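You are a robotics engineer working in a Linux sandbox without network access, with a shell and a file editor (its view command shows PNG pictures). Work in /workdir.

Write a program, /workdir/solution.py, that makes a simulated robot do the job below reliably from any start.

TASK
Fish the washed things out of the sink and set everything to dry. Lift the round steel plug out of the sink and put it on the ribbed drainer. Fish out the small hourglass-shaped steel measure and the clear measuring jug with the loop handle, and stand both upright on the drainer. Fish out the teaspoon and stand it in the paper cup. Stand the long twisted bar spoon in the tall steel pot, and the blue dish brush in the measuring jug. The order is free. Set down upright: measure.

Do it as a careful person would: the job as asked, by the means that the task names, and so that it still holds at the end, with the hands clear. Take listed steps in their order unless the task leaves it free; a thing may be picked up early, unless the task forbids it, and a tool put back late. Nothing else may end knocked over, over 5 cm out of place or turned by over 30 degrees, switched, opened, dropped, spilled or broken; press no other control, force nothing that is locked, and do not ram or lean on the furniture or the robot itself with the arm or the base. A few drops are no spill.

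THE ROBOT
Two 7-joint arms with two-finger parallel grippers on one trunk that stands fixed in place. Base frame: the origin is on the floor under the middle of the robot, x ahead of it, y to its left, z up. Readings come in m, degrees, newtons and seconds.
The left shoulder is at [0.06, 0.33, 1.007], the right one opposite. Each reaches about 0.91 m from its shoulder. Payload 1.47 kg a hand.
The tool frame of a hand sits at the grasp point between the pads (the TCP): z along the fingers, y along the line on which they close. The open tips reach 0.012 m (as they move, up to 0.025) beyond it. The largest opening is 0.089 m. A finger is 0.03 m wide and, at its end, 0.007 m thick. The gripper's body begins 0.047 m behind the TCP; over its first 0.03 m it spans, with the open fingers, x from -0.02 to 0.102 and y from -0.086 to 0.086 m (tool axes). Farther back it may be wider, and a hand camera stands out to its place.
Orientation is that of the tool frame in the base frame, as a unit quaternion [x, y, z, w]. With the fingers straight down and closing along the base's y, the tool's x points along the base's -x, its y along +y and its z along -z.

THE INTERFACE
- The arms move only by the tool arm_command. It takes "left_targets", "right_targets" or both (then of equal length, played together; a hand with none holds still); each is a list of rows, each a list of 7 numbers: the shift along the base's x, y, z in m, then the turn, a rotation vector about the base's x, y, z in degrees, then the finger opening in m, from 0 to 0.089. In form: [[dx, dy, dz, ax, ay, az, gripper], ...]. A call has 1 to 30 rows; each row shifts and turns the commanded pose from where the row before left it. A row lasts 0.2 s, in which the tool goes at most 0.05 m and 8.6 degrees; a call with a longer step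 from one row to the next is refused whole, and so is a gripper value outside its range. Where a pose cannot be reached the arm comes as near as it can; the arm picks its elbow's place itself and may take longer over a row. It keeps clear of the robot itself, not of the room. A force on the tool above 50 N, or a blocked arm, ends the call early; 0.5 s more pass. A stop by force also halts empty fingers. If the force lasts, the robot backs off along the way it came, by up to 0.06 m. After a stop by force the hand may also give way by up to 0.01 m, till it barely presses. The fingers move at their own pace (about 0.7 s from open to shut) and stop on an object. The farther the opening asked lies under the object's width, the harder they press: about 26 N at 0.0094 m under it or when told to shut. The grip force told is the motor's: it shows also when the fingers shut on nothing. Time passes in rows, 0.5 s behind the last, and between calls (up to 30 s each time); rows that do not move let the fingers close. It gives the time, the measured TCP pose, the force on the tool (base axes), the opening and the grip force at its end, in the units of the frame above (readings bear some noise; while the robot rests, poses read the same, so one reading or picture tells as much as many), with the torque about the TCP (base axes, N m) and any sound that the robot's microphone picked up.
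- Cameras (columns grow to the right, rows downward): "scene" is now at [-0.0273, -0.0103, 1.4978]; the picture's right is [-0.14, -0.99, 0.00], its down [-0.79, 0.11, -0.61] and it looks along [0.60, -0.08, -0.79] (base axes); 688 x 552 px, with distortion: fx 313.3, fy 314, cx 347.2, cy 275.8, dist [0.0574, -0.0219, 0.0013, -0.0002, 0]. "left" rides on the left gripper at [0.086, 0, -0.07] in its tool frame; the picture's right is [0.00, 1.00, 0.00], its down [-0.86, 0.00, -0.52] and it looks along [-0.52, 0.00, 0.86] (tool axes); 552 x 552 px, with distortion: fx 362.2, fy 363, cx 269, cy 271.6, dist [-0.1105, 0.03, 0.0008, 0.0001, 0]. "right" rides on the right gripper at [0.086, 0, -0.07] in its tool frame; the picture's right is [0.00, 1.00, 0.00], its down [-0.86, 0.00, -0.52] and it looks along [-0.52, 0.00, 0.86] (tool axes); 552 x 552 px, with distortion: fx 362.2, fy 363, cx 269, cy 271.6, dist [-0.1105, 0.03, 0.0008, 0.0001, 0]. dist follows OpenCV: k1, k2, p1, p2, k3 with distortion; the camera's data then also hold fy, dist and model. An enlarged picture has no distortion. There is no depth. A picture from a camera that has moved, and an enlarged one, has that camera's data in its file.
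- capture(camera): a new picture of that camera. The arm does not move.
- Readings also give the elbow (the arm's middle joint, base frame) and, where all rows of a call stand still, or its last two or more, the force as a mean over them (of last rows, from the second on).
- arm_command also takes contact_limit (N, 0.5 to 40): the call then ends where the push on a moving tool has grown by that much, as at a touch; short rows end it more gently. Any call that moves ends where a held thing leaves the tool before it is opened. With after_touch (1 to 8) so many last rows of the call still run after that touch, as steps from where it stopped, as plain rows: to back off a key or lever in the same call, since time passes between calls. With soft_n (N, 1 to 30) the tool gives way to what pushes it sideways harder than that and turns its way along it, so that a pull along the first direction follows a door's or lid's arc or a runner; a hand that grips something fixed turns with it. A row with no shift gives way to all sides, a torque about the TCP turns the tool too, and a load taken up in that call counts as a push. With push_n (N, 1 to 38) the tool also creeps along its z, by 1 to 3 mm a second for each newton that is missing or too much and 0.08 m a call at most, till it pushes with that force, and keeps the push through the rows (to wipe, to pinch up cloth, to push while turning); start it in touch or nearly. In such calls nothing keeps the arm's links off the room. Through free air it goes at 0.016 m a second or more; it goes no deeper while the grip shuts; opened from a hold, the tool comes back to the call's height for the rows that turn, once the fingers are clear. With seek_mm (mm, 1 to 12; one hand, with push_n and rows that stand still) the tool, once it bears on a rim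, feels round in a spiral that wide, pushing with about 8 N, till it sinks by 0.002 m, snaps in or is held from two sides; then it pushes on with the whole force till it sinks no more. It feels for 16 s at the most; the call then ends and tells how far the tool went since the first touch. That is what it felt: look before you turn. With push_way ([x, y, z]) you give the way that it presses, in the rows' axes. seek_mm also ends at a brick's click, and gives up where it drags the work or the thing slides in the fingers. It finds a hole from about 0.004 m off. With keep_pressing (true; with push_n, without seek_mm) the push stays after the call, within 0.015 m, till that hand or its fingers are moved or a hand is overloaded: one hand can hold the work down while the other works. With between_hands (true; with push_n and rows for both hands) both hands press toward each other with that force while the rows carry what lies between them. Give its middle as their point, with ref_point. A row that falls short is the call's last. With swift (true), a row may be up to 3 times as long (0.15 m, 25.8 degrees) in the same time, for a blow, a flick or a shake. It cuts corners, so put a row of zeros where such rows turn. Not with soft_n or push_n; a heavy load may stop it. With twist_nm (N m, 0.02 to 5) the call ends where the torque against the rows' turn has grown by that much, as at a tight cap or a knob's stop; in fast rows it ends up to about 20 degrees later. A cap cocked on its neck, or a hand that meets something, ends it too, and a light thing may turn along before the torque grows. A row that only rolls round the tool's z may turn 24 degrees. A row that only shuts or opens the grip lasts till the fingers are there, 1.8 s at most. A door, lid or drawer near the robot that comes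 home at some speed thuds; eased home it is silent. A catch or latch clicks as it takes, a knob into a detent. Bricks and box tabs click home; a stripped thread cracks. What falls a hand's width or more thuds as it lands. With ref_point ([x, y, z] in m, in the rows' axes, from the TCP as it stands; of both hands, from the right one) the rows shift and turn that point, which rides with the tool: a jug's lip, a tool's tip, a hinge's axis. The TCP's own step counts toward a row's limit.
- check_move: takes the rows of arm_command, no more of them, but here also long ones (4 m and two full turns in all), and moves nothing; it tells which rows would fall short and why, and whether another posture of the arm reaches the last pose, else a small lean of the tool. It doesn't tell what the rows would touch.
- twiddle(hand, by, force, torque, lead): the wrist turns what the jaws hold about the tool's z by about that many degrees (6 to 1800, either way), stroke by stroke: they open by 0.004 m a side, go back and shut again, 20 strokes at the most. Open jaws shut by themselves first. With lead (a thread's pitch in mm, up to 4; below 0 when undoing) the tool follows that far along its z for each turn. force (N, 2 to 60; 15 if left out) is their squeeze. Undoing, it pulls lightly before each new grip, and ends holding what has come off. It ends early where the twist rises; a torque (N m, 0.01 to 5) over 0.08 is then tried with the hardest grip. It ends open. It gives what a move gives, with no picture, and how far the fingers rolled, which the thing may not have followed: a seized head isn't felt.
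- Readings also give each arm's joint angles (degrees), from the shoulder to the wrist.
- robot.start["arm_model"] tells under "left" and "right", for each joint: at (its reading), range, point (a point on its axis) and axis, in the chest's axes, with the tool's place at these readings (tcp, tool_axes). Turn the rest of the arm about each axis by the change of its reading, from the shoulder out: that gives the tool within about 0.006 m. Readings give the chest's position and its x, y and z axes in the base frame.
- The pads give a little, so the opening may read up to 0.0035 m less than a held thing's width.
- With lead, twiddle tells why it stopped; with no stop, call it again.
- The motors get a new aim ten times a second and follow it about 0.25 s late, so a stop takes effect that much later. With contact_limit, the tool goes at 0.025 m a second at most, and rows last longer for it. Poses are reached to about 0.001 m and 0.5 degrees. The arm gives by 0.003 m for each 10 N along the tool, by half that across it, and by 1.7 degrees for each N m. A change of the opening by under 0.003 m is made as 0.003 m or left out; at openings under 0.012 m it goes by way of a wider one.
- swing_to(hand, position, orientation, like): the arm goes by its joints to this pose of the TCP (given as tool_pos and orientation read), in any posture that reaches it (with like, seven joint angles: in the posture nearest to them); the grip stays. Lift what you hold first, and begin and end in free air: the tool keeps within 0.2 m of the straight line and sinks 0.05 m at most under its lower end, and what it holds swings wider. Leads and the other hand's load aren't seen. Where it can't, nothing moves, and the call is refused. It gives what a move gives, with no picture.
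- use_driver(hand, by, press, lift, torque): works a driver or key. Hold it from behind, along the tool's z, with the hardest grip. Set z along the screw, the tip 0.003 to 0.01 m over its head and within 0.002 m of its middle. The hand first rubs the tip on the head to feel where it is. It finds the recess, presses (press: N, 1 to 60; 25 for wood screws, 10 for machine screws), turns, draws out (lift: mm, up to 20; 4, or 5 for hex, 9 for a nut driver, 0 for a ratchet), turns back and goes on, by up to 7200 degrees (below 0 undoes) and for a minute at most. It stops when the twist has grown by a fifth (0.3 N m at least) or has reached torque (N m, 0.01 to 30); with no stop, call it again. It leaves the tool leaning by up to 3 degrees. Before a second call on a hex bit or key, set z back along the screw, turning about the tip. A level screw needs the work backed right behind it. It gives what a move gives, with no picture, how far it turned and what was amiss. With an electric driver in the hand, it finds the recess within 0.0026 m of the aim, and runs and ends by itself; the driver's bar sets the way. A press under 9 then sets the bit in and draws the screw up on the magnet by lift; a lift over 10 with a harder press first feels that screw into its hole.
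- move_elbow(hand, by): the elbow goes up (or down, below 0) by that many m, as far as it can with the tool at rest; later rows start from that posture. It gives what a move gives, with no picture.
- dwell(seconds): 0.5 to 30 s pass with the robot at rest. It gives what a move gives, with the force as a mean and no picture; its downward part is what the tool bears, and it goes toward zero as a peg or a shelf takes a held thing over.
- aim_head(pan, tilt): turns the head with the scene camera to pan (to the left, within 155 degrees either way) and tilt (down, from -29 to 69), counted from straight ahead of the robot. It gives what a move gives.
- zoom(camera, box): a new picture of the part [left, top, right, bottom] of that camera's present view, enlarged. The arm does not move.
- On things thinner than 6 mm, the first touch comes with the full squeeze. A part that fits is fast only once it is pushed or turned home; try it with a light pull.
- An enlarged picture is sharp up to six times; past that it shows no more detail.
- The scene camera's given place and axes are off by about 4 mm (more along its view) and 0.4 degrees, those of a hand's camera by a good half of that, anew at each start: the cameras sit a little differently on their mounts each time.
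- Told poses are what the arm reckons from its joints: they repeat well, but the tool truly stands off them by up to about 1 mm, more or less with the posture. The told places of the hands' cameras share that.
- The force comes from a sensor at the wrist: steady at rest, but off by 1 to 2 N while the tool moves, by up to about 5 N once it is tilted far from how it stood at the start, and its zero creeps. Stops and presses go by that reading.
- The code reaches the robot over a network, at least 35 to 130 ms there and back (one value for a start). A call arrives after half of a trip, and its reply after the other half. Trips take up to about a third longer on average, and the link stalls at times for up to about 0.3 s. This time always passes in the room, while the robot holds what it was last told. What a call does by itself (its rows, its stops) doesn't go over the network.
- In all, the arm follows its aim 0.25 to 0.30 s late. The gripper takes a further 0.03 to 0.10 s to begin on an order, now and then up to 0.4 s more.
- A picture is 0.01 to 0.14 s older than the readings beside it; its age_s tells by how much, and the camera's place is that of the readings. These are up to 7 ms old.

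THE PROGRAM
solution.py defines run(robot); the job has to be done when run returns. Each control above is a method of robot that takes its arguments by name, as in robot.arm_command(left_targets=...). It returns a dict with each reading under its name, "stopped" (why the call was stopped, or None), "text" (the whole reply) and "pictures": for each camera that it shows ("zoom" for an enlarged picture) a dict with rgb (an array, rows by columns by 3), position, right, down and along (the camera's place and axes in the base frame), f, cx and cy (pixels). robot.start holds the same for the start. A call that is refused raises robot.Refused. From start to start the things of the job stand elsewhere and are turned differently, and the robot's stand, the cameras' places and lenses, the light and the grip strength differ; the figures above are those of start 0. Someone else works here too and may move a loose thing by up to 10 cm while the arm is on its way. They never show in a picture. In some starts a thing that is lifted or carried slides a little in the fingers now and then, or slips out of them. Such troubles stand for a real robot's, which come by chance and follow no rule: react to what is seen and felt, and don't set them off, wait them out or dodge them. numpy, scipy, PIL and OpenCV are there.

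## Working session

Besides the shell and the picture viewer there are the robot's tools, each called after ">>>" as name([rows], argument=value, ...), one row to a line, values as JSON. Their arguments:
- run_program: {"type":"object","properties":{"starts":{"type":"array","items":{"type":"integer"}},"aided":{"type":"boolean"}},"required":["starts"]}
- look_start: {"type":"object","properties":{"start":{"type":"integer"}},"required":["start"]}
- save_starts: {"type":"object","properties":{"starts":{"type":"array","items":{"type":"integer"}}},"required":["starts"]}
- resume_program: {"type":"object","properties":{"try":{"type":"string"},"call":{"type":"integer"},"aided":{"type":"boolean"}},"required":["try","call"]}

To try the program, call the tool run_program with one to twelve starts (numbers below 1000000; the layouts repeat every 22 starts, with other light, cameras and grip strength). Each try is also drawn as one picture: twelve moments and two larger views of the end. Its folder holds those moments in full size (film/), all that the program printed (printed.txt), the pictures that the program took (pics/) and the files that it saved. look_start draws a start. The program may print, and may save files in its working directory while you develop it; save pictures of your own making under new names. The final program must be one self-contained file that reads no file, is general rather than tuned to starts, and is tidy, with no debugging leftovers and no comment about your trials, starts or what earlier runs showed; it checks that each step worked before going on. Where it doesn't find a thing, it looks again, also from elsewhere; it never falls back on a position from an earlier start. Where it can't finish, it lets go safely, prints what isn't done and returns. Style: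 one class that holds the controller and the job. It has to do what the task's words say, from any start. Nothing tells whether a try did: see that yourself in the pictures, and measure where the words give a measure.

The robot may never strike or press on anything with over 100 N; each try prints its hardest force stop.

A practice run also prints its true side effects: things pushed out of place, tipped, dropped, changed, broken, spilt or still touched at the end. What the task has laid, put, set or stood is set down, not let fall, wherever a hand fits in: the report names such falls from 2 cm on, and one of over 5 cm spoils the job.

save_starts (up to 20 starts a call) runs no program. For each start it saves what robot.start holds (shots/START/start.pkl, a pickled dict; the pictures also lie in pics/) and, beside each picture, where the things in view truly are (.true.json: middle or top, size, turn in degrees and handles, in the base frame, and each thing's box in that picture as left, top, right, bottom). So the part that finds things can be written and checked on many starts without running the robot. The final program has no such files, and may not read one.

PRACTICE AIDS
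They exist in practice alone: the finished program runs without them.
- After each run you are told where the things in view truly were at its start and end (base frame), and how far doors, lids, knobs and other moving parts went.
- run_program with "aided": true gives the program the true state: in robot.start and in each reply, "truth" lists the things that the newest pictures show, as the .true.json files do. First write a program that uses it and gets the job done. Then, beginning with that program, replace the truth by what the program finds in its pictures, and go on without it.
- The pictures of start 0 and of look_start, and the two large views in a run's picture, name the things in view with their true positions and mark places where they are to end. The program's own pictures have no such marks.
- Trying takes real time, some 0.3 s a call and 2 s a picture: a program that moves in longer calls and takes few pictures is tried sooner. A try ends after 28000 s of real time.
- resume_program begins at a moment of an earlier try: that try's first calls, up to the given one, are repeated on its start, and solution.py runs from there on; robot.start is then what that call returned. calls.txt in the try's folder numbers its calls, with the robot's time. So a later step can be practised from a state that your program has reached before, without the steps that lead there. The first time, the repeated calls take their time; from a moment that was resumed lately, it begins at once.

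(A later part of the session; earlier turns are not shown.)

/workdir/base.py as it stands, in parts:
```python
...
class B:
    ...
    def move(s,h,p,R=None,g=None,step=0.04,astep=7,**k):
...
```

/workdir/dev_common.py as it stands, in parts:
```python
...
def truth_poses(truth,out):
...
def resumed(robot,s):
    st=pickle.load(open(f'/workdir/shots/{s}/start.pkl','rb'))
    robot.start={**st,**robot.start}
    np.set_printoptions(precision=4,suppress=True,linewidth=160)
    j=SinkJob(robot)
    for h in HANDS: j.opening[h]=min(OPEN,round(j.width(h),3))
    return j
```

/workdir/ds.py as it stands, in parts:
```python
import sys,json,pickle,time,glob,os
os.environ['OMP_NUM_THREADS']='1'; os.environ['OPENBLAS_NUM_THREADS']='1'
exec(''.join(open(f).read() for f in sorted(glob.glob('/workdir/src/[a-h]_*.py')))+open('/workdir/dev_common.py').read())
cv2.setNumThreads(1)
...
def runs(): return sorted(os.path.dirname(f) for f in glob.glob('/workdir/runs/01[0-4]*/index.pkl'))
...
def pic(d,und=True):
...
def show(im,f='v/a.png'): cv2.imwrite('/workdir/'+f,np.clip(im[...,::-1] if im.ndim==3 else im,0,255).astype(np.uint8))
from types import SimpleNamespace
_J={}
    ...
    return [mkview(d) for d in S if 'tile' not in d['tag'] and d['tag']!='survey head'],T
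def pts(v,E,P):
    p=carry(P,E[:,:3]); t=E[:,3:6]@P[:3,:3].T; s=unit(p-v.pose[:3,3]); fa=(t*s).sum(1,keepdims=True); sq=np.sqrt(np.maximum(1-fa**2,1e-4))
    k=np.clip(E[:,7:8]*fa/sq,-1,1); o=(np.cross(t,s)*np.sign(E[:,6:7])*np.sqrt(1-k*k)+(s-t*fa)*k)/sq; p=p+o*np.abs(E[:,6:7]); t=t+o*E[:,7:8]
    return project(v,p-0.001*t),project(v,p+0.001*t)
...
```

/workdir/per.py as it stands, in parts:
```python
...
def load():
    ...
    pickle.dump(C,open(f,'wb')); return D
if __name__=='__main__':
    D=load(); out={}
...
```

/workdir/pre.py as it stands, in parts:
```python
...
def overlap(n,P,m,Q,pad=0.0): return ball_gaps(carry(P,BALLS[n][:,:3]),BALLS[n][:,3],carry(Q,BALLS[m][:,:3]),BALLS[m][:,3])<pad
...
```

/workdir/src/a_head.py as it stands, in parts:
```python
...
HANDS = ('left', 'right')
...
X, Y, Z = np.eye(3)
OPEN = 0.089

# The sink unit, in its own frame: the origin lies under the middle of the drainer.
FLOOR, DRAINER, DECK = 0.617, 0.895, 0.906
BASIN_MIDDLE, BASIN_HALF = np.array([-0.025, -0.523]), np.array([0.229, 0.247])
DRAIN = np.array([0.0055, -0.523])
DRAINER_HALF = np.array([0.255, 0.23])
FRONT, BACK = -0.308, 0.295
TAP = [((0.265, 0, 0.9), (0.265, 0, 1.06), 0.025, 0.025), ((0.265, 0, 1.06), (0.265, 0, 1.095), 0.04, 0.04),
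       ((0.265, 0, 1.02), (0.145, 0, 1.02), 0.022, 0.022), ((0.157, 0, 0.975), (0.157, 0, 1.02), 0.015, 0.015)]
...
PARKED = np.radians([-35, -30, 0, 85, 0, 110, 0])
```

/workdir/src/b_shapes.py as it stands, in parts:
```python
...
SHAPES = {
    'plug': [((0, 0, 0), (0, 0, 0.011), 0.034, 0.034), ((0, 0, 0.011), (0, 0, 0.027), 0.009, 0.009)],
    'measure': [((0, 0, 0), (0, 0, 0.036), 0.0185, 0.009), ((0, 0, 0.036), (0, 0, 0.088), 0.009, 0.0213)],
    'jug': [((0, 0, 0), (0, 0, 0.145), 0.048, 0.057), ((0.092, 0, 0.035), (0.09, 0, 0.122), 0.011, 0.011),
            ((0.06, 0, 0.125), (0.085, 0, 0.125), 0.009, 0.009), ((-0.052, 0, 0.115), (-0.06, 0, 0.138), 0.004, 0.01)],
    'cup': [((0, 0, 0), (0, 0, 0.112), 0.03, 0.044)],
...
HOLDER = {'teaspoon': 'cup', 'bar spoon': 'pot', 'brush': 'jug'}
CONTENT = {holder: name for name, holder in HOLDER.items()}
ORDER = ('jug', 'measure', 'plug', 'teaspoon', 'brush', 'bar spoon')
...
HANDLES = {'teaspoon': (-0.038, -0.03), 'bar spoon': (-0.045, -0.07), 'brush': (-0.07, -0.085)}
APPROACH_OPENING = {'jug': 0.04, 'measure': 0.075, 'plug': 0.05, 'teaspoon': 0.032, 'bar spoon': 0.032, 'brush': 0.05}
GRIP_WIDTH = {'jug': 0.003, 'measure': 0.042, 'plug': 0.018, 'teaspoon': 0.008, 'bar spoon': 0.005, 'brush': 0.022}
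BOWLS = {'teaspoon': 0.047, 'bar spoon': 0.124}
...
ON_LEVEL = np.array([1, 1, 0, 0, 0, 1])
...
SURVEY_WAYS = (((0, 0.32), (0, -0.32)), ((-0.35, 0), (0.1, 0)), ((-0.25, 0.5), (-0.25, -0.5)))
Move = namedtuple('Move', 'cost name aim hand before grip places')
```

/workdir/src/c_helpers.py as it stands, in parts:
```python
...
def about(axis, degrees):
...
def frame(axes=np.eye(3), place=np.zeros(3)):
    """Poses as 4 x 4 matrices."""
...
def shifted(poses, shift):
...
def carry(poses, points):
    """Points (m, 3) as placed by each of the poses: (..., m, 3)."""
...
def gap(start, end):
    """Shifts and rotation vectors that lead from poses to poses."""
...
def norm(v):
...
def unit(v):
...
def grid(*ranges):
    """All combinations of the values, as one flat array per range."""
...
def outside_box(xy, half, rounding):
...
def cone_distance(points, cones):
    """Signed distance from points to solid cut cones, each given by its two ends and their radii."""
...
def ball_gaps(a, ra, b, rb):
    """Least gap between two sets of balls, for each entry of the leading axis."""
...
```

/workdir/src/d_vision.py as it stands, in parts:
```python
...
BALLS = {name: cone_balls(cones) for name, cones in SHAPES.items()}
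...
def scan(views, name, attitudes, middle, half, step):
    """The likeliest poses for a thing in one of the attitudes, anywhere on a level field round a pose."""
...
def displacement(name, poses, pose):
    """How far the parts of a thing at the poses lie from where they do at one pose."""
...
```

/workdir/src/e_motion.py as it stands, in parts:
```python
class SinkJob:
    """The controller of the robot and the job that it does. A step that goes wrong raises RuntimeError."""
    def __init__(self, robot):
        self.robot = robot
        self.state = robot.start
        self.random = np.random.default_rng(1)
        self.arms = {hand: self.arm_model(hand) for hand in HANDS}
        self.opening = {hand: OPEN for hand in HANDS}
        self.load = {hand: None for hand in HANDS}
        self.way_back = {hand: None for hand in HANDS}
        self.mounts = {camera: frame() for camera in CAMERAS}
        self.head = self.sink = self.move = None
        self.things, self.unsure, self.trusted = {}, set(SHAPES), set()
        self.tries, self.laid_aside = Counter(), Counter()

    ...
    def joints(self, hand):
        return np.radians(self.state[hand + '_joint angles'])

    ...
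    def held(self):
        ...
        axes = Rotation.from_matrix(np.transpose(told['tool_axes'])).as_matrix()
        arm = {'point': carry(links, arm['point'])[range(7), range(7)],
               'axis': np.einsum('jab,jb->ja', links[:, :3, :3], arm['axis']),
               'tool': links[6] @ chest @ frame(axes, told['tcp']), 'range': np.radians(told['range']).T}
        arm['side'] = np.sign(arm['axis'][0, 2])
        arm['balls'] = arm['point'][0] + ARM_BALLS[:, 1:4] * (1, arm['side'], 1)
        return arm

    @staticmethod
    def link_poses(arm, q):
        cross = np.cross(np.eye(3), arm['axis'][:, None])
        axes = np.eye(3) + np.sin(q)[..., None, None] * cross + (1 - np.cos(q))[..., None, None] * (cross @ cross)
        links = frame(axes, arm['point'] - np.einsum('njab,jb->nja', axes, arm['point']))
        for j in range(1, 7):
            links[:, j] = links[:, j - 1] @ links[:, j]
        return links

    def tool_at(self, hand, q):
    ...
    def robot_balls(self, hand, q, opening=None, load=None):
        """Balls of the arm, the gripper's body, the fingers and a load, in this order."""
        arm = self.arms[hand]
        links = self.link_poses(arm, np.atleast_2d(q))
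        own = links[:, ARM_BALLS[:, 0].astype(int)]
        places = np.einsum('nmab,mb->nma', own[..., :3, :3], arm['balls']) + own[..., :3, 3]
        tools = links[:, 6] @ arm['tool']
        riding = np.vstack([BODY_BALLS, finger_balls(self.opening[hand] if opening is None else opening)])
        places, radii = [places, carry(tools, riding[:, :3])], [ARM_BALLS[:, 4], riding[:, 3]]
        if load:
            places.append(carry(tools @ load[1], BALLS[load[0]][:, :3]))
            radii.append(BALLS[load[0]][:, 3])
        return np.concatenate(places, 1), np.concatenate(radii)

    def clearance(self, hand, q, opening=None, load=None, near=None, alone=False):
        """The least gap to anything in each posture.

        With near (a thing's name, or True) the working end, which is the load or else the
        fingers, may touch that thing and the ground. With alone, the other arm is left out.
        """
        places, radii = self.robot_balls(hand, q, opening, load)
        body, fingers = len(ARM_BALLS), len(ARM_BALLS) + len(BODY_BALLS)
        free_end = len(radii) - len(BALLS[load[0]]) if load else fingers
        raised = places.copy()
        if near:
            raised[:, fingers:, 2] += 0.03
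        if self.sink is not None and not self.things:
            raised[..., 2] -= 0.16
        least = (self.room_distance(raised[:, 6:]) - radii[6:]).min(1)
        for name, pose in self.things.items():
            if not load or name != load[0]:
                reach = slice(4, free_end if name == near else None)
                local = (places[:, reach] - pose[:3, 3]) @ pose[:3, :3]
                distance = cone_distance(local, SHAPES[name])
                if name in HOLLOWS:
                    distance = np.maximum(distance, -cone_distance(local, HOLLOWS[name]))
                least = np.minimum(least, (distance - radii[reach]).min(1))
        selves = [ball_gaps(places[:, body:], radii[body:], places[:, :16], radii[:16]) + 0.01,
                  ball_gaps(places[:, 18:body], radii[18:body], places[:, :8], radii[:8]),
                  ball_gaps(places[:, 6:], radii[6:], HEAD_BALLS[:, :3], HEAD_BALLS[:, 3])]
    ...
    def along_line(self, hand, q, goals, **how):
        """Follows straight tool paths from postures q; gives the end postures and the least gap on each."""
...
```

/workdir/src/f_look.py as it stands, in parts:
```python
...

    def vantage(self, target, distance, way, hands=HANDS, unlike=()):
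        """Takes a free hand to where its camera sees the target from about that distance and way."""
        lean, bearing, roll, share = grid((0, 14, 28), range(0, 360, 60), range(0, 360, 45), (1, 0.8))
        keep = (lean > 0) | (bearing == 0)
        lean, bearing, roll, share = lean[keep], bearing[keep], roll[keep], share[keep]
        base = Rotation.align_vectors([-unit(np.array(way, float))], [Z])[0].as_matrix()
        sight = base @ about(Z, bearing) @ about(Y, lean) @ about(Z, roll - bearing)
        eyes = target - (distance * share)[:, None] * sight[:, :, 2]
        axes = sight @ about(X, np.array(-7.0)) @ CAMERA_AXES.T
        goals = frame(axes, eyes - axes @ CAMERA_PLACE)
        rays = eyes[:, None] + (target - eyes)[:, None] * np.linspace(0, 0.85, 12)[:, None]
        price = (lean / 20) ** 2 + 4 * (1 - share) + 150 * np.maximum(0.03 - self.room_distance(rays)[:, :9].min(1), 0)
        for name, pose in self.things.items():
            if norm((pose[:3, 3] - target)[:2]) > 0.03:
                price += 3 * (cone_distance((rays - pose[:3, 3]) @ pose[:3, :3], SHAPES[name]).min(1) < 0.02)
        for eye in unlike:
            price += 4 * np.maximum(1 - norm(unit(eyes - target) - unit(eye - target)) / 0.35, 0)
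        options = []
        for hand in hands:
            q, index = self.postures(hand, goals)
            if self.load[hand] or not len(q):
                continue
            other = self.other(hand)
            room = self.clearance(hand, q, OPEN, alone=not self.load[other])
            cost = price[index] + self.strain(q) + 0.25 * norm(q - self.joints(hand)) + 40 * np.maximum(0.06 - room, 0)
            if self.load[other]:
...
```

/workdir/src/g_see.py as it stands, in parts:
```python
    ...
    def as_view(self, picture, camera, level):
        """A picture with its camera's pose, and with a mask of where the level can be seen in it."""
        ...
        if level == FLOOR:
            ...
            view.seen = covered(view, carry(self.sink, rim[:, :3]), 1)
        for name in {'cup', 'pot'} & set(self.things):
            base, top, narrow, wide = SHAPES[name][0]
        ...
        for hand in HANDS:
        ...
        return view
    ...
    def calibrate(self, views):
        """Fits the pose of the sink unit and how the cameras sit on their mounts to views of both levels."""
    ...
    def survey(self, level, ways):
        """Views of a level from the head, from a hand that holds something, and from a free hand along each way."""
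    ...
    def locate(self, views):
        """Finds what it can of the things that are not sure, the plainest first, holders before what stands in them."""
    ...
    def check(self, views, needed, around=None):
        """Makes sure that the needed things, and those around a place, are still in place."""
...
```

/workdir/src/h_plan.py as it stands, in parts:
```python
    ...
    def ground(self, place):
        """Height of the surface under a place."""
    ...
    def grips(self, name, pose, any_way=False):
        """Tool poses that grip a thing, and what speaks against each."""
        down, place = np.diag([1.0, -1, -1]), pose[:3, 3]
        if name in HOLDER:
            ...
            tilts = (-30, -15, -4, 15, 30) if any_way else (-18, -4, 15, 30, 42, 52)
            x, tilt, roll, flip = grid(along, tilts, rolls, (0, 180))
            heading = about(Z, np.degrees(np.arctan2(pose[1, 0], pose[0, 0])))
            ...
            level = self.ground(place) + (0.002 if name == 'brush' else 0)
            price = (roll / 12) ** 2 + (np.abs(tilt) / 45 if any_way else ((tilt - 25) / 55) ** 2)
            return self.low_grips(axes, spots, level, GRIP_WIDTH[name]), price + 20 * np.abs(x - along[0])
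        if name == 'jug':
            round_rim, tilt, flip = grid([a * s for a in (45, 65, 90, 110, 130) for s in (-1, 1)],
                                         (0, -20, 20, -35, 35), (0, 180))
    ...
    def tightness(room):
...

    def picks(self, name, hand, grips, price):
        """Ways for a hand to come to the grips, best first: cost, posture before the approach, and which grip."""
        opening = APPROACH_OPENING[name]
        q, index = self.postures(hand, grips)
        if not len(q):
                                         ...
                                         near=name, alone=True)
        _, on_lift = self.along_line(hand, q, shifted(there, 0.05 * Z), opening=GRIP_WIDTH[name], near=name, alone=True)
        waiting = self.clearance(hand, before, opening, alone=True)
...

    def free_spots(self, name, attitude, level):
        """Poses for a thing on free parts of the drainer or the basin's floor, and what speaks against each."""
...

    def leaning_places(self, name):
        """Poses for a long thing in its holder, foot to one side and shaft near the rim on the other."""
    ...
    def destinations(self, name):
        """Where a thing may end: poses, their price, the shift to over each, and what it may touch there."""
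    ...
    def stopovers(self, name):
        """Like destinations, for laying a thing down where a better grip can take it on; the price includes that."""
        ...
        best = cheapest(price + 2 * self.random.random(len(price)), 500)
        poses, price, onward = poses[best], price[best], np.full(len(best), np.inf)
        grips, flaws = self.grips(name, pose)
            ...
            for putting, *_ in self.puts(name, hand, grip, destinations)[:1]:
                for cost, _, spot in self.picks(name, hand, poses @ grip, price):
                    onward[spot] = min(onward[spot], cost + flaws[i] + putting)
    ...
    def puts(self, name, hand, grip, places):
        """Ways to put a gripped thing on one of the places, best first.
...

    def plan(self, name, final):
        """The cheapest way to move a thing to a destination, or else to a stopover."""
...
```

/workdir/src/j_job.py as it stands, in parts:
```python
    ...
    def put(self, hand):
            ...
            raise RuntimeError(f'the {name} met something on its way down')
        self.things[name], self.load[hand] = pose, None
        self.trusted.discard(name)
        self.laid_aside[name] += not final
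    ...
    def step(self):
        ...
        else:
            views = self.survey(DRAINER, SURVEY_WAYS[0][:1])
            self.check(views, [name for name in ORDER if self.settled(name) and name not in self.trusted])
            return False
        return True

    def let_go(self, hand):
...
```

```bash
cd /workdir; cat > sub.py <<'EOF'
def sub(f,a,b,n=1):
    f='/workdir/src/'+f if '/' not in f else f
    s=open(f).read(); assert s.count(a)>=1,(f,a); assert n==0 or s.count(a)==1,('many',f,a); open(f,'w').write(s.replace(a,b))
def between(f,a,b,new):
    f='/workdir/src/'+f if '/' not in f else f
    s=open(f).read(); i=s.index(a); j=s.index(b,i) if b else len(s); open(f,'w').write(s[:i]+new+s[j:])
A,B,C,V,E,F,G,H,J='a_head.py b_shapes.py c_helpers.py d_vision.py e_motion.py f_look.py g_see.py h_plan.py j_job.py'.split()
EOF
python - <<'EOF'
from sub import *
sub(A,"OPEN = 0.089\n","DOWN = np.diag([1.0, -1, -1])\nOPEN = 0.089\n")
sub(A,"FRONT, BACK = -0.308, 0.295\n","UNIT_MIDDLE, UNIT_HALF = np.array([0, -0.27]), np.array([0.305, 0.546])\nFRONT, BACK = -0.308, 0.295\n")
sub(E,'''        for name, pose in self.things.items():
            if not load or name != load[0]:
''','''        if load:
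            weight = carry(np.linalg.inv(self.sink), places[:, free_end:].mean(1))
            least = np.minimum(least, -0.01 - outside_box(weight[:, :2] - UNIT_MIDDLE, UNIT_HALF, 0))
        for name, pose in self.things.items():
            if name not in (load and load[0], self.held()):
''')
sub(E,'''"""The least gap to anything in each posture.
''','''"""The least gap to anything in each posture; a load also has to stay over the sink unit.
''')
sub(E,"        self.head = self.sink = self.move = None\n","        self.head = self.sink = self.move = None\n        self.looked_over = False\n")
sub(F,", hands=HANDS, unlike=()):",", hands=HANDS):")
sub(F,'''        for eye in unlike:
            price += 4 * np.maximum(1 - norm(unit(eyes - target) - unit(eye - target)) / 0.35, 0)
''','')
sub(G,"{'cup', 'pot'} & set(self.things):","{'cup', 'pot'} & set(self.things) - self.unsure:")
sub(H,'''    @staticmethod
    def low_grips''','''    def stands_in(self, name, poses):
        """Whether a long thing at each of the poses stands in its holder."""
        body = SHAPES[HOLDER[name]][0]
        places = carry(np.linalg.inv(self.things[HOLDER[name]]) @ poses, BALLS[name][:, :3])
        within = (cone_distance(places, [body]) < 0.004) | (places[..., 2] > body[1][2] - 0.004)
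        return within.all(-1) & (np.abs((places[..., 2] - BALLS[name][:, 3]).min(-1) - 0.006) < 0.013)

    def settled(self, name):
        """Whether a thing is where it is to end."""
        if name not in self.things or name == self.held():
            return False
        if name in HOLDER:
            return self.settled(HOLDER[name]) and self.stands_in(name, self.things[name])
        local = np.linalg.inv(self.sink) @ self.things[name]
        on_drainer = outside_box(local[:2, 3], DRAINER_HALF, 0.03) < -SHAPES[name][0][2]
        return name not in ORDER or on_drainer and (name == 'plug' or local[2, 2] > 0.9)

    @staticmethod
    def low_grips''')
between(H,"        down, place =","            x, tilt, roll, flip",'''        place = pose[:3, 3]
        if name in HOLDER:
            along = (-0.03, -0.012, 0.005) if any_way and name == 'teaspoon' else HANDLES[name]
            rolls = {'teaspoon': (0, -6, 6), 'bar spoon': (0,), 'brush': (0, -10, 10)}[name] * np.array(1 + any_way)
            tilts = (-30, -15, -4, 15, 30) if any_way else (-18, -4, 15, 30, 42, 52)
''')
sub(H,"@ down","@ DOWN",0)
sub(H,"price = (roll / 12) ** 2 + (np.abs","price = (roll / 8) ** 2 + (np.abs")
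between(H,"            round_rim, tilt, flip","    @staticmethod\n    def tightness",'''            round_rim, tilt, flip, depth = grid([a * s for a in (45, 65, 90, 110, 130) for s in (-1, 1)],
                                                (0, -20, 20, -35, 35), (0, 180), (0.016, 0.004))
            at_rim = pose @ frame(about(Z, round_rim)) @ frame(about(Z, np.array(-90.0)), (0.056, 0, 0.145))
            axes = about(X, np.array(-3.6)) @ about(Y, tilt) @ DOWN @ about(Z, flip)
            price = (tilt / 35) ** 2 + 0.3 * ((np.abs(round_rim) - 80) / 45) ** 2 + 80 * (0.016 - depth)
            return at_rim @ frame(axes, depth[:, None] * axes[:, :, 2]), price
        heading, tilt, depth = grid(range(0, 360, 30), (0, -15, 15, -30, 30, -42, 42),
                                    (0,) if name == 'plug' else (0.006, -0.002, -0.01))
        axes = about(Z, heading) @ about(Y, tilt) @ DOWN
        if name == 'plug':
            return self.low_grips(axes, np.tile(place, (len(axes), 1)), place[2] + 0.012, 0.018), (tilt / 25) ** 2
        return frame(axes, place + 0.088 * Z + depth[:, None] * axes[:, :, 2]), (tilt / 35) ** 2 + 80 * (0.006 - depth)

''')
sub(H,'''    def picks(self, name, hand, grips, price):''','''    def picks(self, name, hand, grips, price, opening):''')
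sub(H,'''        opening = APPROACH_OPENING[name]
''','')
sub(H,"opening=GRIP_WIDTH[name], near=name","opening=min(opening, GRIP_WIDTH[name]),\n                                     near=name")
between(H,"    def free_spots","    def leaning_places",'''    def spacings(self, name, poses, level):
        """How far a thing at each of the poses keeps from each other thing on its level, seen from above."""
        places = carry(poses, BALLS[name][:, :3])[..., :2]
        return {other: ball_gaps(places, BALLS[name][:, 3], carry(pose, BALLS[other][:, :3])[:, :2], BALLS[other][:, 3])
                for other, pose in self.things.items() if other != name and self.ground(pose[:3, 3]) == level}

    def crowding(self, name, poses, level):
        """What speaks against each of the poses for a thing on a level: edges, the drain and other things near it."""
        middle, half = (BASIN_MIDDLE, BASIN_HALF) if level == FLOOR else (np.zeros(2), DRAINER_HALF)
        places, radii = carry(np.linalg.inv(self.sink) @ poses, BALLS[name][:, :3])[..., :2], BALLS[name][:, 3]
        inside = (np.minimum(-outside_box(places - middle, half, 0.03), norm(places - DRAIN) - 0.025) - radii).min(1)
        price = np.where(inside < 0.025, np.inf, 20 * np.maximum(0.06 - inside, 0))
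        for other, apart in self.spacings(name, poses, level).items():
            wanted = 0.09 if self.settled(CONTENT.get(other, other)) else 0.13
            price += np.where(apart < 0.025, np.inf, (np.maximum(wanted - apart, 0) / 0.06) ** 2)
        return price

    def free_spots(self, name, attitude, level):
        """Poses for a thing on free parts of the drainer or the basin's floor, and what speaks against each."""
        x, y, heading = grid(np.arange(-0.2, 0.21, 0.025), np.arange(-0.175, 0.18, 0.025), range(0, 360, 30))
        poses = self.middle(level) @ frame(about(Z, heading), np.stack([x, y, 0 * x], 1)) @ attitude
        price = self.crowding(name, poses, level)
        return poses[np.isfinite(price)], price[np.isfinite(price)]

''')
sub(H,"poses, price, onward = poses[best], price[best], np.full(len(best), np.inf)","poses, price, onward = poses[best], price[best], price[best] + 20")
sub(H,"self.picks(name, hand, poses @ grip, price):","self.picks(name, hand, poses @ grip, price, APPROACH_OPENING[name]):")
between(H,"    def plan(",None,'''    def plan(self, name, aim):
        """The cheapest way to move a thing to its end or to a stopover."""
        places = self.destinations(name) if aim == 'end' else self.stopovers(name)
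        grips, price = self.grips(name, self.things[name], aim != 'end')
        best = Move(np.inf, name, aim, None, None, None, places)
        for hand in HANDS:
            tried = []
            for cost, before, index in self.picks(name, hand, grips, price + 3 * (aim != 'end'), APPROACH_OPENING[name]):
                grip = np.linalg.inv(self.things[name]) @ grips[index]
                if cost >= best.cost or len(tried) == 10:
                    break
                if all(norm(gap(grip, other)[1]) > 0.15 for other in tried):
                    tried.append(grip)
                    for putting, *_ in self.puts(name, hand, grip, places)[:1]:
                        if cost + putting < best.cost:
                            best = Move(cost + putting, name, aim, hand, before, grip, places)
        return best

    def plan_drag(self, name):
        """The cheapest way to draw a spoon into the open; the move's places are the shift."""
        pose = self.things[name]
        level = self.ground(pose[:3, 3])
        heading, tilt = grid(range(0, 360, 15), (-42, -30, -15, 15, 30, 42))
        bowl = np.tile(pose[:3, 3] + BOWLS[name] * pose[:3, 0], (len(tilt), 1))
        touches = self.low_grips(about(Z, heading) @ about(Y, tilt) @ DOWN, bowl, level + 0.004, 0)
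        bearing, length = grid(range(0, 360, 15), (0.05, 0.08, 0.11))
        shifts = about(Z, bearing)[:, :, 0] * length[:, None]
        price = 10 + 20 * (0.11 - length) + self.crowding(name, shifted(pose, shifts), level)
        for share in (0.2, 0.4, 0.6, 0.8):
            for other, apart in self.spacings(name, shifted(pose, share * shifts), level).items():
                price[apart < min(0.015, self.spacings(name, pose, level)[other])] = np.inf
        best = Move(np.inf, name, 'drag', None, None, None, None)
        for hand in HANDS:
            for cost, before, index in self.picks(name, hand, touches, (tilt / 45) ** 2, 0)[:4]:
                how = {'opening': 0, 'near': name, 'alone': True}
                q, _ = self.along_line(hand, before[None], touches[index, None], **how)
                _, room = self.along_line(hand, np.tile(q, (len(shifts), 1)), shifted(touches[index], shifts), **how)
                costs = cost + price + self.tightness(room)
                if costs.min() < best.cost:
                    grip = np.linalg.inv(pose) @ touches[index]
                    best = Move(costs.min(), name, 'drag', hand, before, grip, shifts[costs.argmin()])
        return best

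    def next_move(self, names):
        """The first easy move among the things, or else the cheapest of all."""
        moves = []
        for aim, worth_it, easy in (('end', 0, 5), ('stopover', 7, 9), ('drag', 12, 0)):
            for name in names:
                hard = all(move.cost > worth_it for move in moves if move.name == name)
                if aim == 'end' or hard and self.laid_aside[name] < 3 and (aim != 'drag' or name in BOWLS):
                    moves.append(self.plan_drag(name) if aim == 'drag' else self.plan(name, aim))
                    if moves[-1].cost < easy:
                        return moves[-1]
        return min(moves, key=lambda move: move.cost)
''')
sub(J,'''        else:
            views = self.survey(DRAINER, SURVEY_WAYS[0][:1])
            self.check(views, [name for name in ORDER if self.settled(name) and name not in self.trusted])
            return False
''','''        elif not self.looked_over:
            self.looked_over = True
            self.unsure = set(SHAPES) - set(self.things)
            self.check(self.survey(DRAINER, SURVEY_WAYS[0][:1]), list(filter(self.settled, ORDER)))
        else:
            return False
''')
sub(J,"        self.things[name], self.load[hand] = pose, None\n","        self.things[name], self.load[hand], self.looked_over = pose, None, False\n")
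EOF
cat > off_plan.py <<'EOF'
import sys,json,pickle,time,glob,os
os.environ['OMP_NUM_THREADS']='1'; os.environ['OPENBLAS_NUM_THREADS']='1'
exec(''.join(open(f).read() for f in sorted(glob.glob('src/[a-j]_*.py')))+open('dev_common.py').read())
np.set_printoptions(precision=3,suppress=True,linewidth=160)
class Fake:
    class Refused(Exception): pass
    def __init__(s,st): s.start=st
def truth(s):
    T={}
    for k in (s,s+22):
        for c in ('scene','left','right'):
            try: truth_poses(json.load(open(f'shots/{k}/pics/000_{c}.true.json'))['things'],T)
            except FileNotFoundError: pass
    for f in glob.glob(f'runs/01[0-4]_start{s}/index.pkl'):
        T={**[d for d in pickle.load(open(f,'rb')) if d['tag'].startswith('survey')][-1]['T'],**T}
    if 'sink' not in T: T['sink']=frame(np.eye(3),{8:(0.631,0.32,0),14:(0.631,0.32,0)}[s])
    return T
def setup(s):
    j=SinkJob(Fake(pickle.load(open(f'shots/{s}/start.pkl','rb')))); T=truth(s)
    j.sink=T['sink']; j.things={n:T[n] for n in SHAPES if n in T}; j.unsure=set()
    for h in HANDS: j.state[h+'_joint angles']=np.degrees(PARKED)
    return j
def whole(j):
    out=[]
    for k in range(12):
        names=[n for n in ORDER if n in j.things and not j.settled(n) and (n not in HOLDER or j.settled(HOLDER[n]))]
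        if not names: break
        t=time.time(); m=j.next_move(names); n=m.name
        if not np.isfinite(m.cost): out.append(f'FAIL {names}'); break
        if m.aim=='drag':
            out.append(f'{n[:4]}:{m.hand[0]} DRAG {m.cost:.1f} {m.places[:2]}'); j.things[n]=shifted(j.things[n],m.places); j.laid_aside[n]+=1; continue
        ps=j.puts(n,m.hand,m.grip,m.places)
        if not ps: out.append(f'{n} NOPUT'); continue
        p=ps[0]; W=j.things[n]@m.grip; tilt=np.degrees(np.arccos(np.clip(-W[2,2],-1,1))); tilt2=np.degrees(np.arccos(np.clip(-(p[3]@m.grip)[2,2],-1,1)))
        out.append(f"{n[:4]}:{m.hand[0]}{'' if m.aim=='end' else '*B' if p[3][2,3]<0.8 else '*D'} {m.cost:.1f}/{p[0]:.1f} t{tilt:.0f}>{tilt2:.0f} {time.time()-t:.0f}s")
        j.things[n]=p[3]
        if m.aim!='end': j.laid_aside[n]+=1
    return ' | '.join(out)
if __name__=='__main__':
    for s in map(int,sys.argv[1:]): print(s,whole(setup(s)),flush=True)
EOF
(python off_plan.py 0 1 2 3 4 5 6 7 8 9 10 > /tmp/p1.txt 2>&1 &) ; python off_plan.py 11 12 13 14 15 16 17 18 19 20 21 > /tmp/p2.txt 2>&1; sleep 15; cat /tmp/p1.txt /tmp/p2.txt
```

```text
0 jug:r 1.9/1.2 t20>20 3s | meas:r 1.6/1.4 t15>15 3s | brus:l 2.0/0.1 t11>70 3s | plug:r 4.4/4.4 t0>0 1s | bar :l 1.3/0.3 t18>107 2s | teas:r*B 7.2/3.8 t15>15 12s | teas:r 3.7/2.9 t42>39 3s
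1 jug:l 3.3/3.2 t4>4 2s | meas:l 1.3/0.5 t30>30 3s | brus:r 1.4/0.1 t52>60 2s | plug:l 3.0/0.1 t30>30 1s | bar :l 0.0/0.0 t30>37 1s | teas:r DRAG 10.5 [-0.055 -0.095] | teas:r 3.4/2.6 t31>42 1s
2 jug:l 1.9/1.3 t4>4 5s | meas:l 0.2/0.0 t15>15 6s | plug:l 2.1/1.9 t0>0 5s | teas:l 3.0/2.4 t4>72 3s | brus:l 0.4/0.1 t4>70 1s | bar :r 0.1/0.0 t30>46 1s
3 jug:r 4.2/3.5 t20>20 1s | meas:l 3.1/0.9 t30>30 1s | plug:l 3.9/2.5 t15>15 1s | brus:l 0.2/0.1 t30>36 1s | bar :l 0.4/0.0 t30>46 1s | teas:l*D 10.0/2.3 t19>19 6s | teas:l 2.2/2.1 t30>38 2s
4 jug:r 3.2/3.0 t4>4 1s | plug:l 3.9/0.5 t30>30 2s | brus:l 0.6/0.1 t4>70 3s | meas:r 5.0/1.3 t42>42 1s | teas:r 4.1/3.3 t7>76 1s | bar :l 1.3/0.1 t4>71 0s
5 meas:r 1.0/0.8 t15>15 4s | bar :l 0.1/0.0 t15>52 3s | plug:r 1.2/1.2 t0>0 2s | jug:r*B 6.0/2.9 t4>4 9s | jug:l 2.5/2.4 t4>4 3s | brus:l 0.3/0.1 t30>36 2s | teas:r*B 6.0/2.3 t15>15 11s | teas:r 2.2/2.2 t30>38 2s
6 jug:l 3.1/3.0 t4>4 3s | meas:l 1.8/0.3 t30>30 2s | plug:l 3.4/3.4 t0>0 3s | teas:l 2.8/2.5 t4>72 2s | brus:l 0.2/0.1 t30>36 2s | bar :r 0.9/0.0 t42>52 1s
7 plug:l 0.5/0.3 t0>0 5s | teas:r 2.2/2.2 t30>38 5s | bar :r 1.1/0.0 t42>35 3s | jug:r*B 5.2/2.1 t4>4 10s | jug:l 2.1/1.9 t4>4 2s | brus:l 0.2/0.1 t30>36 2s | meas:l 5.1/0.0 t30>30 1s
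8 jug:l 2.4/0.4 t35>35 1s | meas:l 1.0/0.8 t15>15 4s | brus:l 0.4/0.1 t4>70 3s | plug:r 2.4/2.4 t0>0 1s | bar :r 0.4/0.1 t30>63 2s | teas:l*D 6.6/2.7 t30>30 11s | teas:l 2.2/2.2 t30>38 3s
9 jug:r 1.8/1.2 t20>20 2s | meas:r 4.0/0.4 t30>30 1s | plug:r 2.2/2.2 t0>0 3s | teas:r 3.9/2.6 t31>42 2s | brus:l 0.4/0.1 t4>70 3s | bar :r 0.1/0.0 t30>37 1s
10 jug:l 2.0/1.4 t20>20 4s | plug:l 4.9/1.3 t30>30 2s | brus:l 0.5/0.3 t4>116 3s | bar :l 0.1/0.1 t15>52 2s | meas:r 2.6/0.2 t42>42 2s | teas:l*D 6.8/2.9 t15>15 8s | teas:l 2.2/2.2 t30>38 2s
11 meas:l 1.4/0.8 t15>15 2s | teas:r 3.8/2.9 t7>76 3s | bar :r 2.4/0.0 t52>44 2s | plug:l 4.3/0.1 t30>30 1s | jug:r*B 7.4/4.2 t4>4 7s | jug:l 4.3/4.2 t4>4 1s | brus:l 0.4/0.0 t30>46 0s
12 meas:r 0.8/0.6 t15>15 4s | plug:l 0.8/0.0 t15>15 2s | teas:r 2.2/2.2 t30>38 4s | bar :r 0.1/0.1 t30>63 2s | jug:r 3.6/3.3 t4>4 1s | brus:l 2.5/1.1 t18>107 1s
13 jug:r 4.2/3.5 t20>20 1s | meas:l 0.2/0.1 t0>0 4s | plug:r 3.6/3.6 t0>0 3s | brus:l 1.6/0.8 t4>105 1s | bar :l 0.0/0.0 t30>37 1s | teas:r*B 8.4/2.6 t30>30 12s | teas:r 2.3/2.2 t30>38 3s
14 jug:l 1.7/0.5 t20>20 1s | meas:l 2.5/0.7 t30>30 3s | plug:r 4.4/4.4 t0>0 2s | brus:l 0.9/0.8 t15>84 1s | bar :l 0.8/0.0 t15>52 1s | teas:r*B 9.1/2.6 t19>19 11s | teas:r 2.5/2.5 t30>42 3s
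15 jug:r 3.0/2.2 t20>20 2s | meas:r 2.8/2.6 t15>15 3s | teas:r 3.9/3.8 t15>51 3s | brus:l 0.6/0.5 t30>82 2s | bar :l 0.7/0.0 t42>35 1s | plug:r*B 8.3/5.3 t0>0 8s | plug:l 4.3/0.4 t0>0 1s
16 meas:r 1.5/1.3 t15>15 4s | bar :l 0.7/0.0 t30>37 4s | plug:r 3.8/3.4 t15>15 2s | jug:r*B 5.7/2.6 t4>4 9s | jug:l 2.2/1.4 t20>20 2s | brus:l 0.4/0.4 t15>51 2s | teas:r*B 8.8/5.2 t30>30 10s | teas:r 2.7/2.4 t4>72 2s
17 jug:r 3.2/2.6 t20>20 2s | meas:r 1.7/0.8 t30>30 2s | plug:r 3.3/3.3 t0>0 4s | brus:l 0.4/0.1 t4>70 1s | bar :l 0.4/0.0 t30>37 1s | teas:r DRAG 10.7 [0.11 0.  ] | teas:r 3.7/2.8 t7>76 2s
18 meas:l 0.3/0.1 t15>15 5s | plug:r 2.8/2.8 t0>0 3s | bar :r 1.6/0.1 t4>71 2s | jug:r 2.8/2.7 t4>4 2s | brus:l 0.4/0.1 t4>70 2s | teas:r DRAG 11.8 [ 0.028 -0.106] | teas:r*D 6.0/2.3 t30>30 13s | teas:l 2.2/2.1 t30>38 2s
19 jug:r 1.4/1.3 t4>4 2s | meas:l 1.5/0.6 t15>15 2s | teas:r 3.8/2.9 t7>76 2s | brus:l 1.9/0.1 t11>70 2s | plug:l 3.2/0.3 t30>30 1s | bar :l 0.9/0.2 t18>107 0s
20 jug:r 2.5/1.9 t20>20 2s | meas:l 3.5/0.1 t30>30 1s | plug:r 2.7/2.7 t0>0 4s | teas:l 4.7/2.9 t7>76 2s | brus:l 0.7/0.2 t4>116 1s | bar :l 0.1/0.0 t15>52 1s
21 jug:r 3.1/2.9 t4>4 3s | meas:l 0.4/0.3 t15>15 4s | teas:r 3.8/3.0 t30>49 2s | brus:l 0.5/0.1 t4>70 1s | bar :r 1.9/0.0 t52>44 1s | plug:r 2.3/2.3 t0>0 1s
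```

```bash
cd /workdir
cp ds.py old/ds_old.py; mv per.py pre.py held.py tune.py fitshape.py cal.py ov.py t?.py e[1-6].py e8.py base.py kin.py cams.pkl cands.pkl shape.pkl per_cal.pkl old/ 2>/dev/null
python - <<'EOF'
from sub import *
D='/workdir/ds.py'
sub(D,"[a-h]_*.py","[a-j]_*.py")
between(D,"from types import","def pts(",'''def start_of(r):
    s=int(r.split('start')[-1]); f=r+'/start.pkl'
    return pickle.load(open(f if os.path.exists(f) else f'/workdir/shots/{s if s<26 else s%22}/start.pkl','rb'))
def newjob(r): return SinkJob(Fake(start_of(r)))
def view(j,d,level):
    j.state={**j.state,**d['state']}; v=j.as_view(pic(d),d['cam'],level); v.d=d; return v
''')
EOF
python - <<'EOF'
from ds import *
for r in runs()[6:9]: print(r,[(d['tag'],d['zoom'],d['cam'][0]) for d in index(r)][:14])
EOF
cat > per.py <<'EOF'
from ds import *
def prepared(r,quiet=False):
    I=index(r); j=newjob(r); Sv=[d for d in I if d['tag'].startswith('survey')]; T=Sv[-1]['T']; T.setdefault('sink',frame(place=(0.631,0.32,0)))
    first=[d for d in I if d['cam']=='scene'][0]; t=time.time()
    v=view(j,first,DRAINER)
    poses=scan([v],'sink',frame(about(Z,np.arange(-6,7,1.5))),frame(place=(0.6,-0.05,0)),(0.55,0.95),0.006)
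    poses,scores=fit([v],'sink',poses,ON_LEVEL,j.random,count=8); j.sink=poses[scores.argmax()]
    far=norm((poses-T['sink'])[:,:2,3])>0.03
    row=f"{r.split('start')[-1]:>3s} {time.time()-t:.1f}s {scores.max():.2f}/{scores[far].max() if far.any() else 0:.2f} {np.round((j.sink-T['sink'])[:2,3]*1000)} {np.degrees(j.sink[1,0]):.1f}"
    V=[view(j,d,FLOOR if 'basin' in d['tag'] else DRAINER) for d in Sv if 'tile' not in d['tag'] and d['tag']!='survey head' and not d['tag'].endswith('basin 2')]
    t=time.time(); j.calibrate(V); row+=f" -> {np.round((j.sink-T['sink'])[:2,3]*1000)} {np.degrees(j.sink[1,0]):.2f} {time.time()-t:.1f}s"
    return j,I,V,T,row
if __name__=='__main__':
  print(' '*70,' '.join(n[:8].ljust(15) for n in SHAPES))
  for r in runs()[int(sys.argv[1])::int(sys.argv[2])]:
    j,I,V,T,row=prepared(r); t=time.time(); log={}; old=j.sightings
    def s2(n,v):
        f=old(n,v); log.setdefault(n,[]).extend(f); return f
    j.sightings=s2; j.locate(V); row=(row+f' {time.time()-t:.1f}s').ljust(70)
    for n in SHAPES:
        e=[(s,displacement(n,P,T[n]),any(overlap(n,P,m,T[m]) for m in SHAPES if m!=n and m!=HOLDER.get(n))) for s,P in log[n]]
        row+=f" {max([s for s,d,o in e if d<0.01]+[0]):.2f}/{max([s for s,d,o in e if d>0.015 and not o]+[0]):.2f} "+(f"{displacement(n,j.things[n],T[n])*1000:4.1f}" if n in j.things else 'MISS')+' '
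    print(row,flush=True)
EOF
(python per.py 0 2 > /tmp/p1.txt 2>&1 &); python per.py 1 2 >/tmp/p2.txt 2>&1; sleep 12; cat /tmp/p1.txt /tmp/p2.txt
```

```text
/workdir/runs/011_start8 [('first', False, 's'), ('survey basin 0', False, 'r'), ('survey basin 0 tile', True, 'r'), ('survey basin 0 tile', True, 'r'), ('survey basin 0 tile', True, 'r'), ('survey basin 0 tile', True, 'r'), ('survey basin 1', False, 'r'), ('survey basin 1 tile', True, 'r'), ('survey basin 1 tile', True, 'r'), ('survey basin 1 tile', True, 'r'), ('survey basin 1 tile', True, 'r'), ('survey drainer 0', False, 'r'), ('survey drainer 0 tile', True, 'r'), ('survey drainer 0 tile', True, 'r')]
/workdir/runs/014_start0 [('first', True, 's'), ('survey head basin', True, 's'), ('survey head drainer', True, 's'), ('survey basin 0', True, 'r'), ('survey basin 1', True, 'r'), ('survey basin 2', True, 'r'), ('survey drainer 0', True, 'r'), ('survey drainer 1', True, 'l')]
/workdir/runs/014_start1 [('first', True, 's'), ('survey head basin', True, 's'), ('survey head drainer', True, 's'), ('survey basin 0', True, 'r'), ('survey basin 1', True, 'r'), ('survey basin 2', True, 'r'), ('survey drainer 0', True, 'l'), ('survey drainer 1', True, 'l')]
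                                                                       plug            measure         jug             cup             pot             teaspoon        bar spoo        brush          
  2 0.4s 0.75/0.50 [ 3. -1.] -0.0 -> [-1. -1.] 0.08 1.4s 9.8s          1.00/0.53  0.7  1.18/0.28  0.6  1.18/0.94  2.0  1.25/0.23  0.9  1.20/0.30  1.2  1.03/0.55  0.7  1.22/0.68  1.6  0.91/0.51  3.0 
 13 0.3s 0.88/0.59 [-1. -7.] 0.0 -> [-1.  1.] 0.14 1.0s 9.6s           0.99/0.45  0.0  1.13/0.31  0.2  1.16/0.97  1.3  1.20/0.38  1.7  1.12/0.47  1.4  0.85/0.54  1.6  1.13/0.63  1.7  0.98/0.43  1.9 
  3 0.3s 0.76/0.45 [-7.  8.] 0.1 -> [-1.  1.] 0.07 0.9s 9.9s           1.03/0.42  1.6  1.21/0.31  1.4  1.03/0.80  3.4  1.20/0.31  0.8  1.20/0.26  0.5  0.98/0.52  1.5  1.17/0.64  1.1  1.11/0.44  0.9 
  8 0.3s 0.83/0.58 [ 2. -2.] 0.0 -> [1. 2.] 0.09 1.0s 10.0s            1.05/0.52  2.3  1.14/0.32  2.2  1.03/0.78  2.4  1.17/0.25  1.8  1.13/0.26  2.0  1.07/0.49  2.1  0.99/0.56  2.4  0.90/0.48  2.3 
  1 0.4s 0.79/0.58 [-12.  -5.] 1.2 -> [-4.  1.] 0.25 1.0s 10.3s        0.99/0.38  2.1  0.97/0.33  2.6  1.26/0.86  2.4  1.21/0.27  3.5  1.16/0.29  3.3  0.98/0.54  1.9  1.12/0.69  4.4  0.80/0.54  3.1 
 12 0.3s 0.88/0.56 [0. 5.] -0.1 -> [1. 0.] -0.11 1.0s 9.8s             0.86/0.38  1.0  0.94/0.32  1.2  0.95/0.70  1.7  1.02/0.26  0.4  1.10/0.24  0.6  0.85/0.54  0.8  0.98/0.61  2.3  0.99/0.56  2.1 
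 15 0.3s 0.95/0.53 [1. 8.] 0.2 -> [-1.  1.] 0.09 0.9s 9.8s             0.99/0.38  0.7  1.07/0.32  1.4  1.18/0.92  2.9  1.13/0.25  1.2  1.08/0.28  1.3  1.15/0.45  0.9  1.02/0.60  1.5  1.02/0.42  1.3 
 17 0.3s 0.99/0.66 [-12.  -1.] 0.1 -> [-2.  0.] 0.06 0.9s 9.9s         0.95/0.45  1.2  0.98/0.26  0.9  0.86/0.72  1.5  1.10/0.31  1.6  1.19/0.25  2.4  0.84/0.52  1.9  1.08/0.73  3.0  1.19/0.55  2.9 
  5 0.3s 0.88/0.57 [-12.   1.] -0.2 -> [-1.  0.] 0.12 0.9s 10.6s       1.03/0.47  0.3  1.08/0.29  0.6  1.18/1.02  0.6  1.12/0.27  1.6  1.10/0.29  2.2  1.05/0.55  0.8  0.92/0.62  1.3  1.05/0.47  1.7 
  9 0.4s 1.06/0.72 [-2. -6.] -0.1 -> [ 1. -1.] -0.08 1.1s 9.8s         1.08/0.42  1.5  1.04/0.37  1.4  1.13/0.91  2.3  1.23/0.33  0.6  1.13/0.30  0.7  1.01/0.55  0.9  0.83/0.50  1.7  1.09/0.50  2.6 
                                                                       plug            measure         jug             cup             pot             teaspoon        bar spoo        brush          
 11 0.4s 0.60/0.36 [ -5. -12.] 0.2 -> [-2.  1.] 0.11 1.1s 9.7s         0.94/0.46  1.0  1.18/0.28  1.5  0.96/0.75  0.9  0.94/0.26  2.2  1.04/0.28  1.9  1.08/0.49  0.8  1.05/0.67  1.8  0.92/0.42  2.9 
 18 0.3s 0.83/0.49 [-6.  1.] 1.0 -> [-1.  1.] 0.15 0.8s 8.9s           1.03/0.46  1.1  1.24/0.39  0.7  1.23/0.95  2.0  1.02/0.36  1.4  1.12/0.35  0.9  0.88/0.57  1.2  0.83/0.45  1.6  1.00/0.48  2.2 
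  7 0.3s 0.86/0.48 [ 5. -1.] -0.1 -> [0. 1.] 0.02 0.8s 10.4s           1.10/0.46  0.7  0.99/0.33  0.4  1.08/0.87  0.9  1.19/0.34  0.7  1.07/0.32  0.6  0.89/0.54  2.0  1.16/0.64  0.9  1.02/0.54  2.9 
  0 0.3s 1.00/0.58 [-5.  9.] -0.0 -> [0. 1.] 0.06 0.9s 9.8s            0.94/0.42  1.1  1.04/0.33  0.7  1.08/0.85  0.3  0.93/0.25  0.8  1.21/0.30  0.4  1.09/0.42  1.7  1.15/0.67  1.0  0.98/0.62  1.5 
 10 0.4s 0.84/0.59 [2. 5.] 0.1 -> [-2.  0.] 0.09 0.9s 10.1s            1.05/0.44  0.4  0.99/0.29  0.5  1.17/0.77  0.8  0.93/0.31  1.5  1.17/0.31  1.6  1.27/0.50  1.6  0.84/0.50  2.6  1.23/0.44  1.5 
 14 0.4s 0.92/0.52 [-3.  3.] 0.3 -> [-1.  1.] 0.14 1.0s 9.9s           1.11/0.39  1.4  1.10/0.37  1.1  1.29/0.95  1.4  1.11/0.26  0.7  1.10/0.27  0.4  1.11/0.56  1.3  1.21/0.75  0.4  0.88/0.51  0.6 
 16 0.3s 0.76/0.42 [-1.  3.] -0.2 -> [-0. -1.] 0.10 0.9s 10.5s         1.05/0.47  1.4  1.06/0.29  0.6  0.74/0.66  2.2  1.24/0.24  1.2  1.21/0.29  1.4  0.95/0.56  2.1  1.13/0.74  1.5  0.99/0.60  3.6 
  4 0.4s 0.91/0.59 [-4.  2.] 0.1 -> [-2.  2.] 0.09 1.0s 10.7s          1.09/0.43  2.1  1.01/0.35  2.1  1.04/0.85  2.2  0.98/0.25  3.4  1.04/0.28  3.2  1.10/0.43  2.2  1.13/0.59  3.1  0.87/0.51  2.7 
  6 0.3s 0.98/0.62 [-5.  2.] -0.0 -> [0. 1.] 0.04 1.0s 10.5s           0.88/0.42  0.8  0.84/0.48  1.1  0.89/0.71  0.8  1.00/0.38  0.2  1.17/0.28  0.7  1.32/0.52  1.5  1.08/0.71  0.6  1.05/0.57  0.8 
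```

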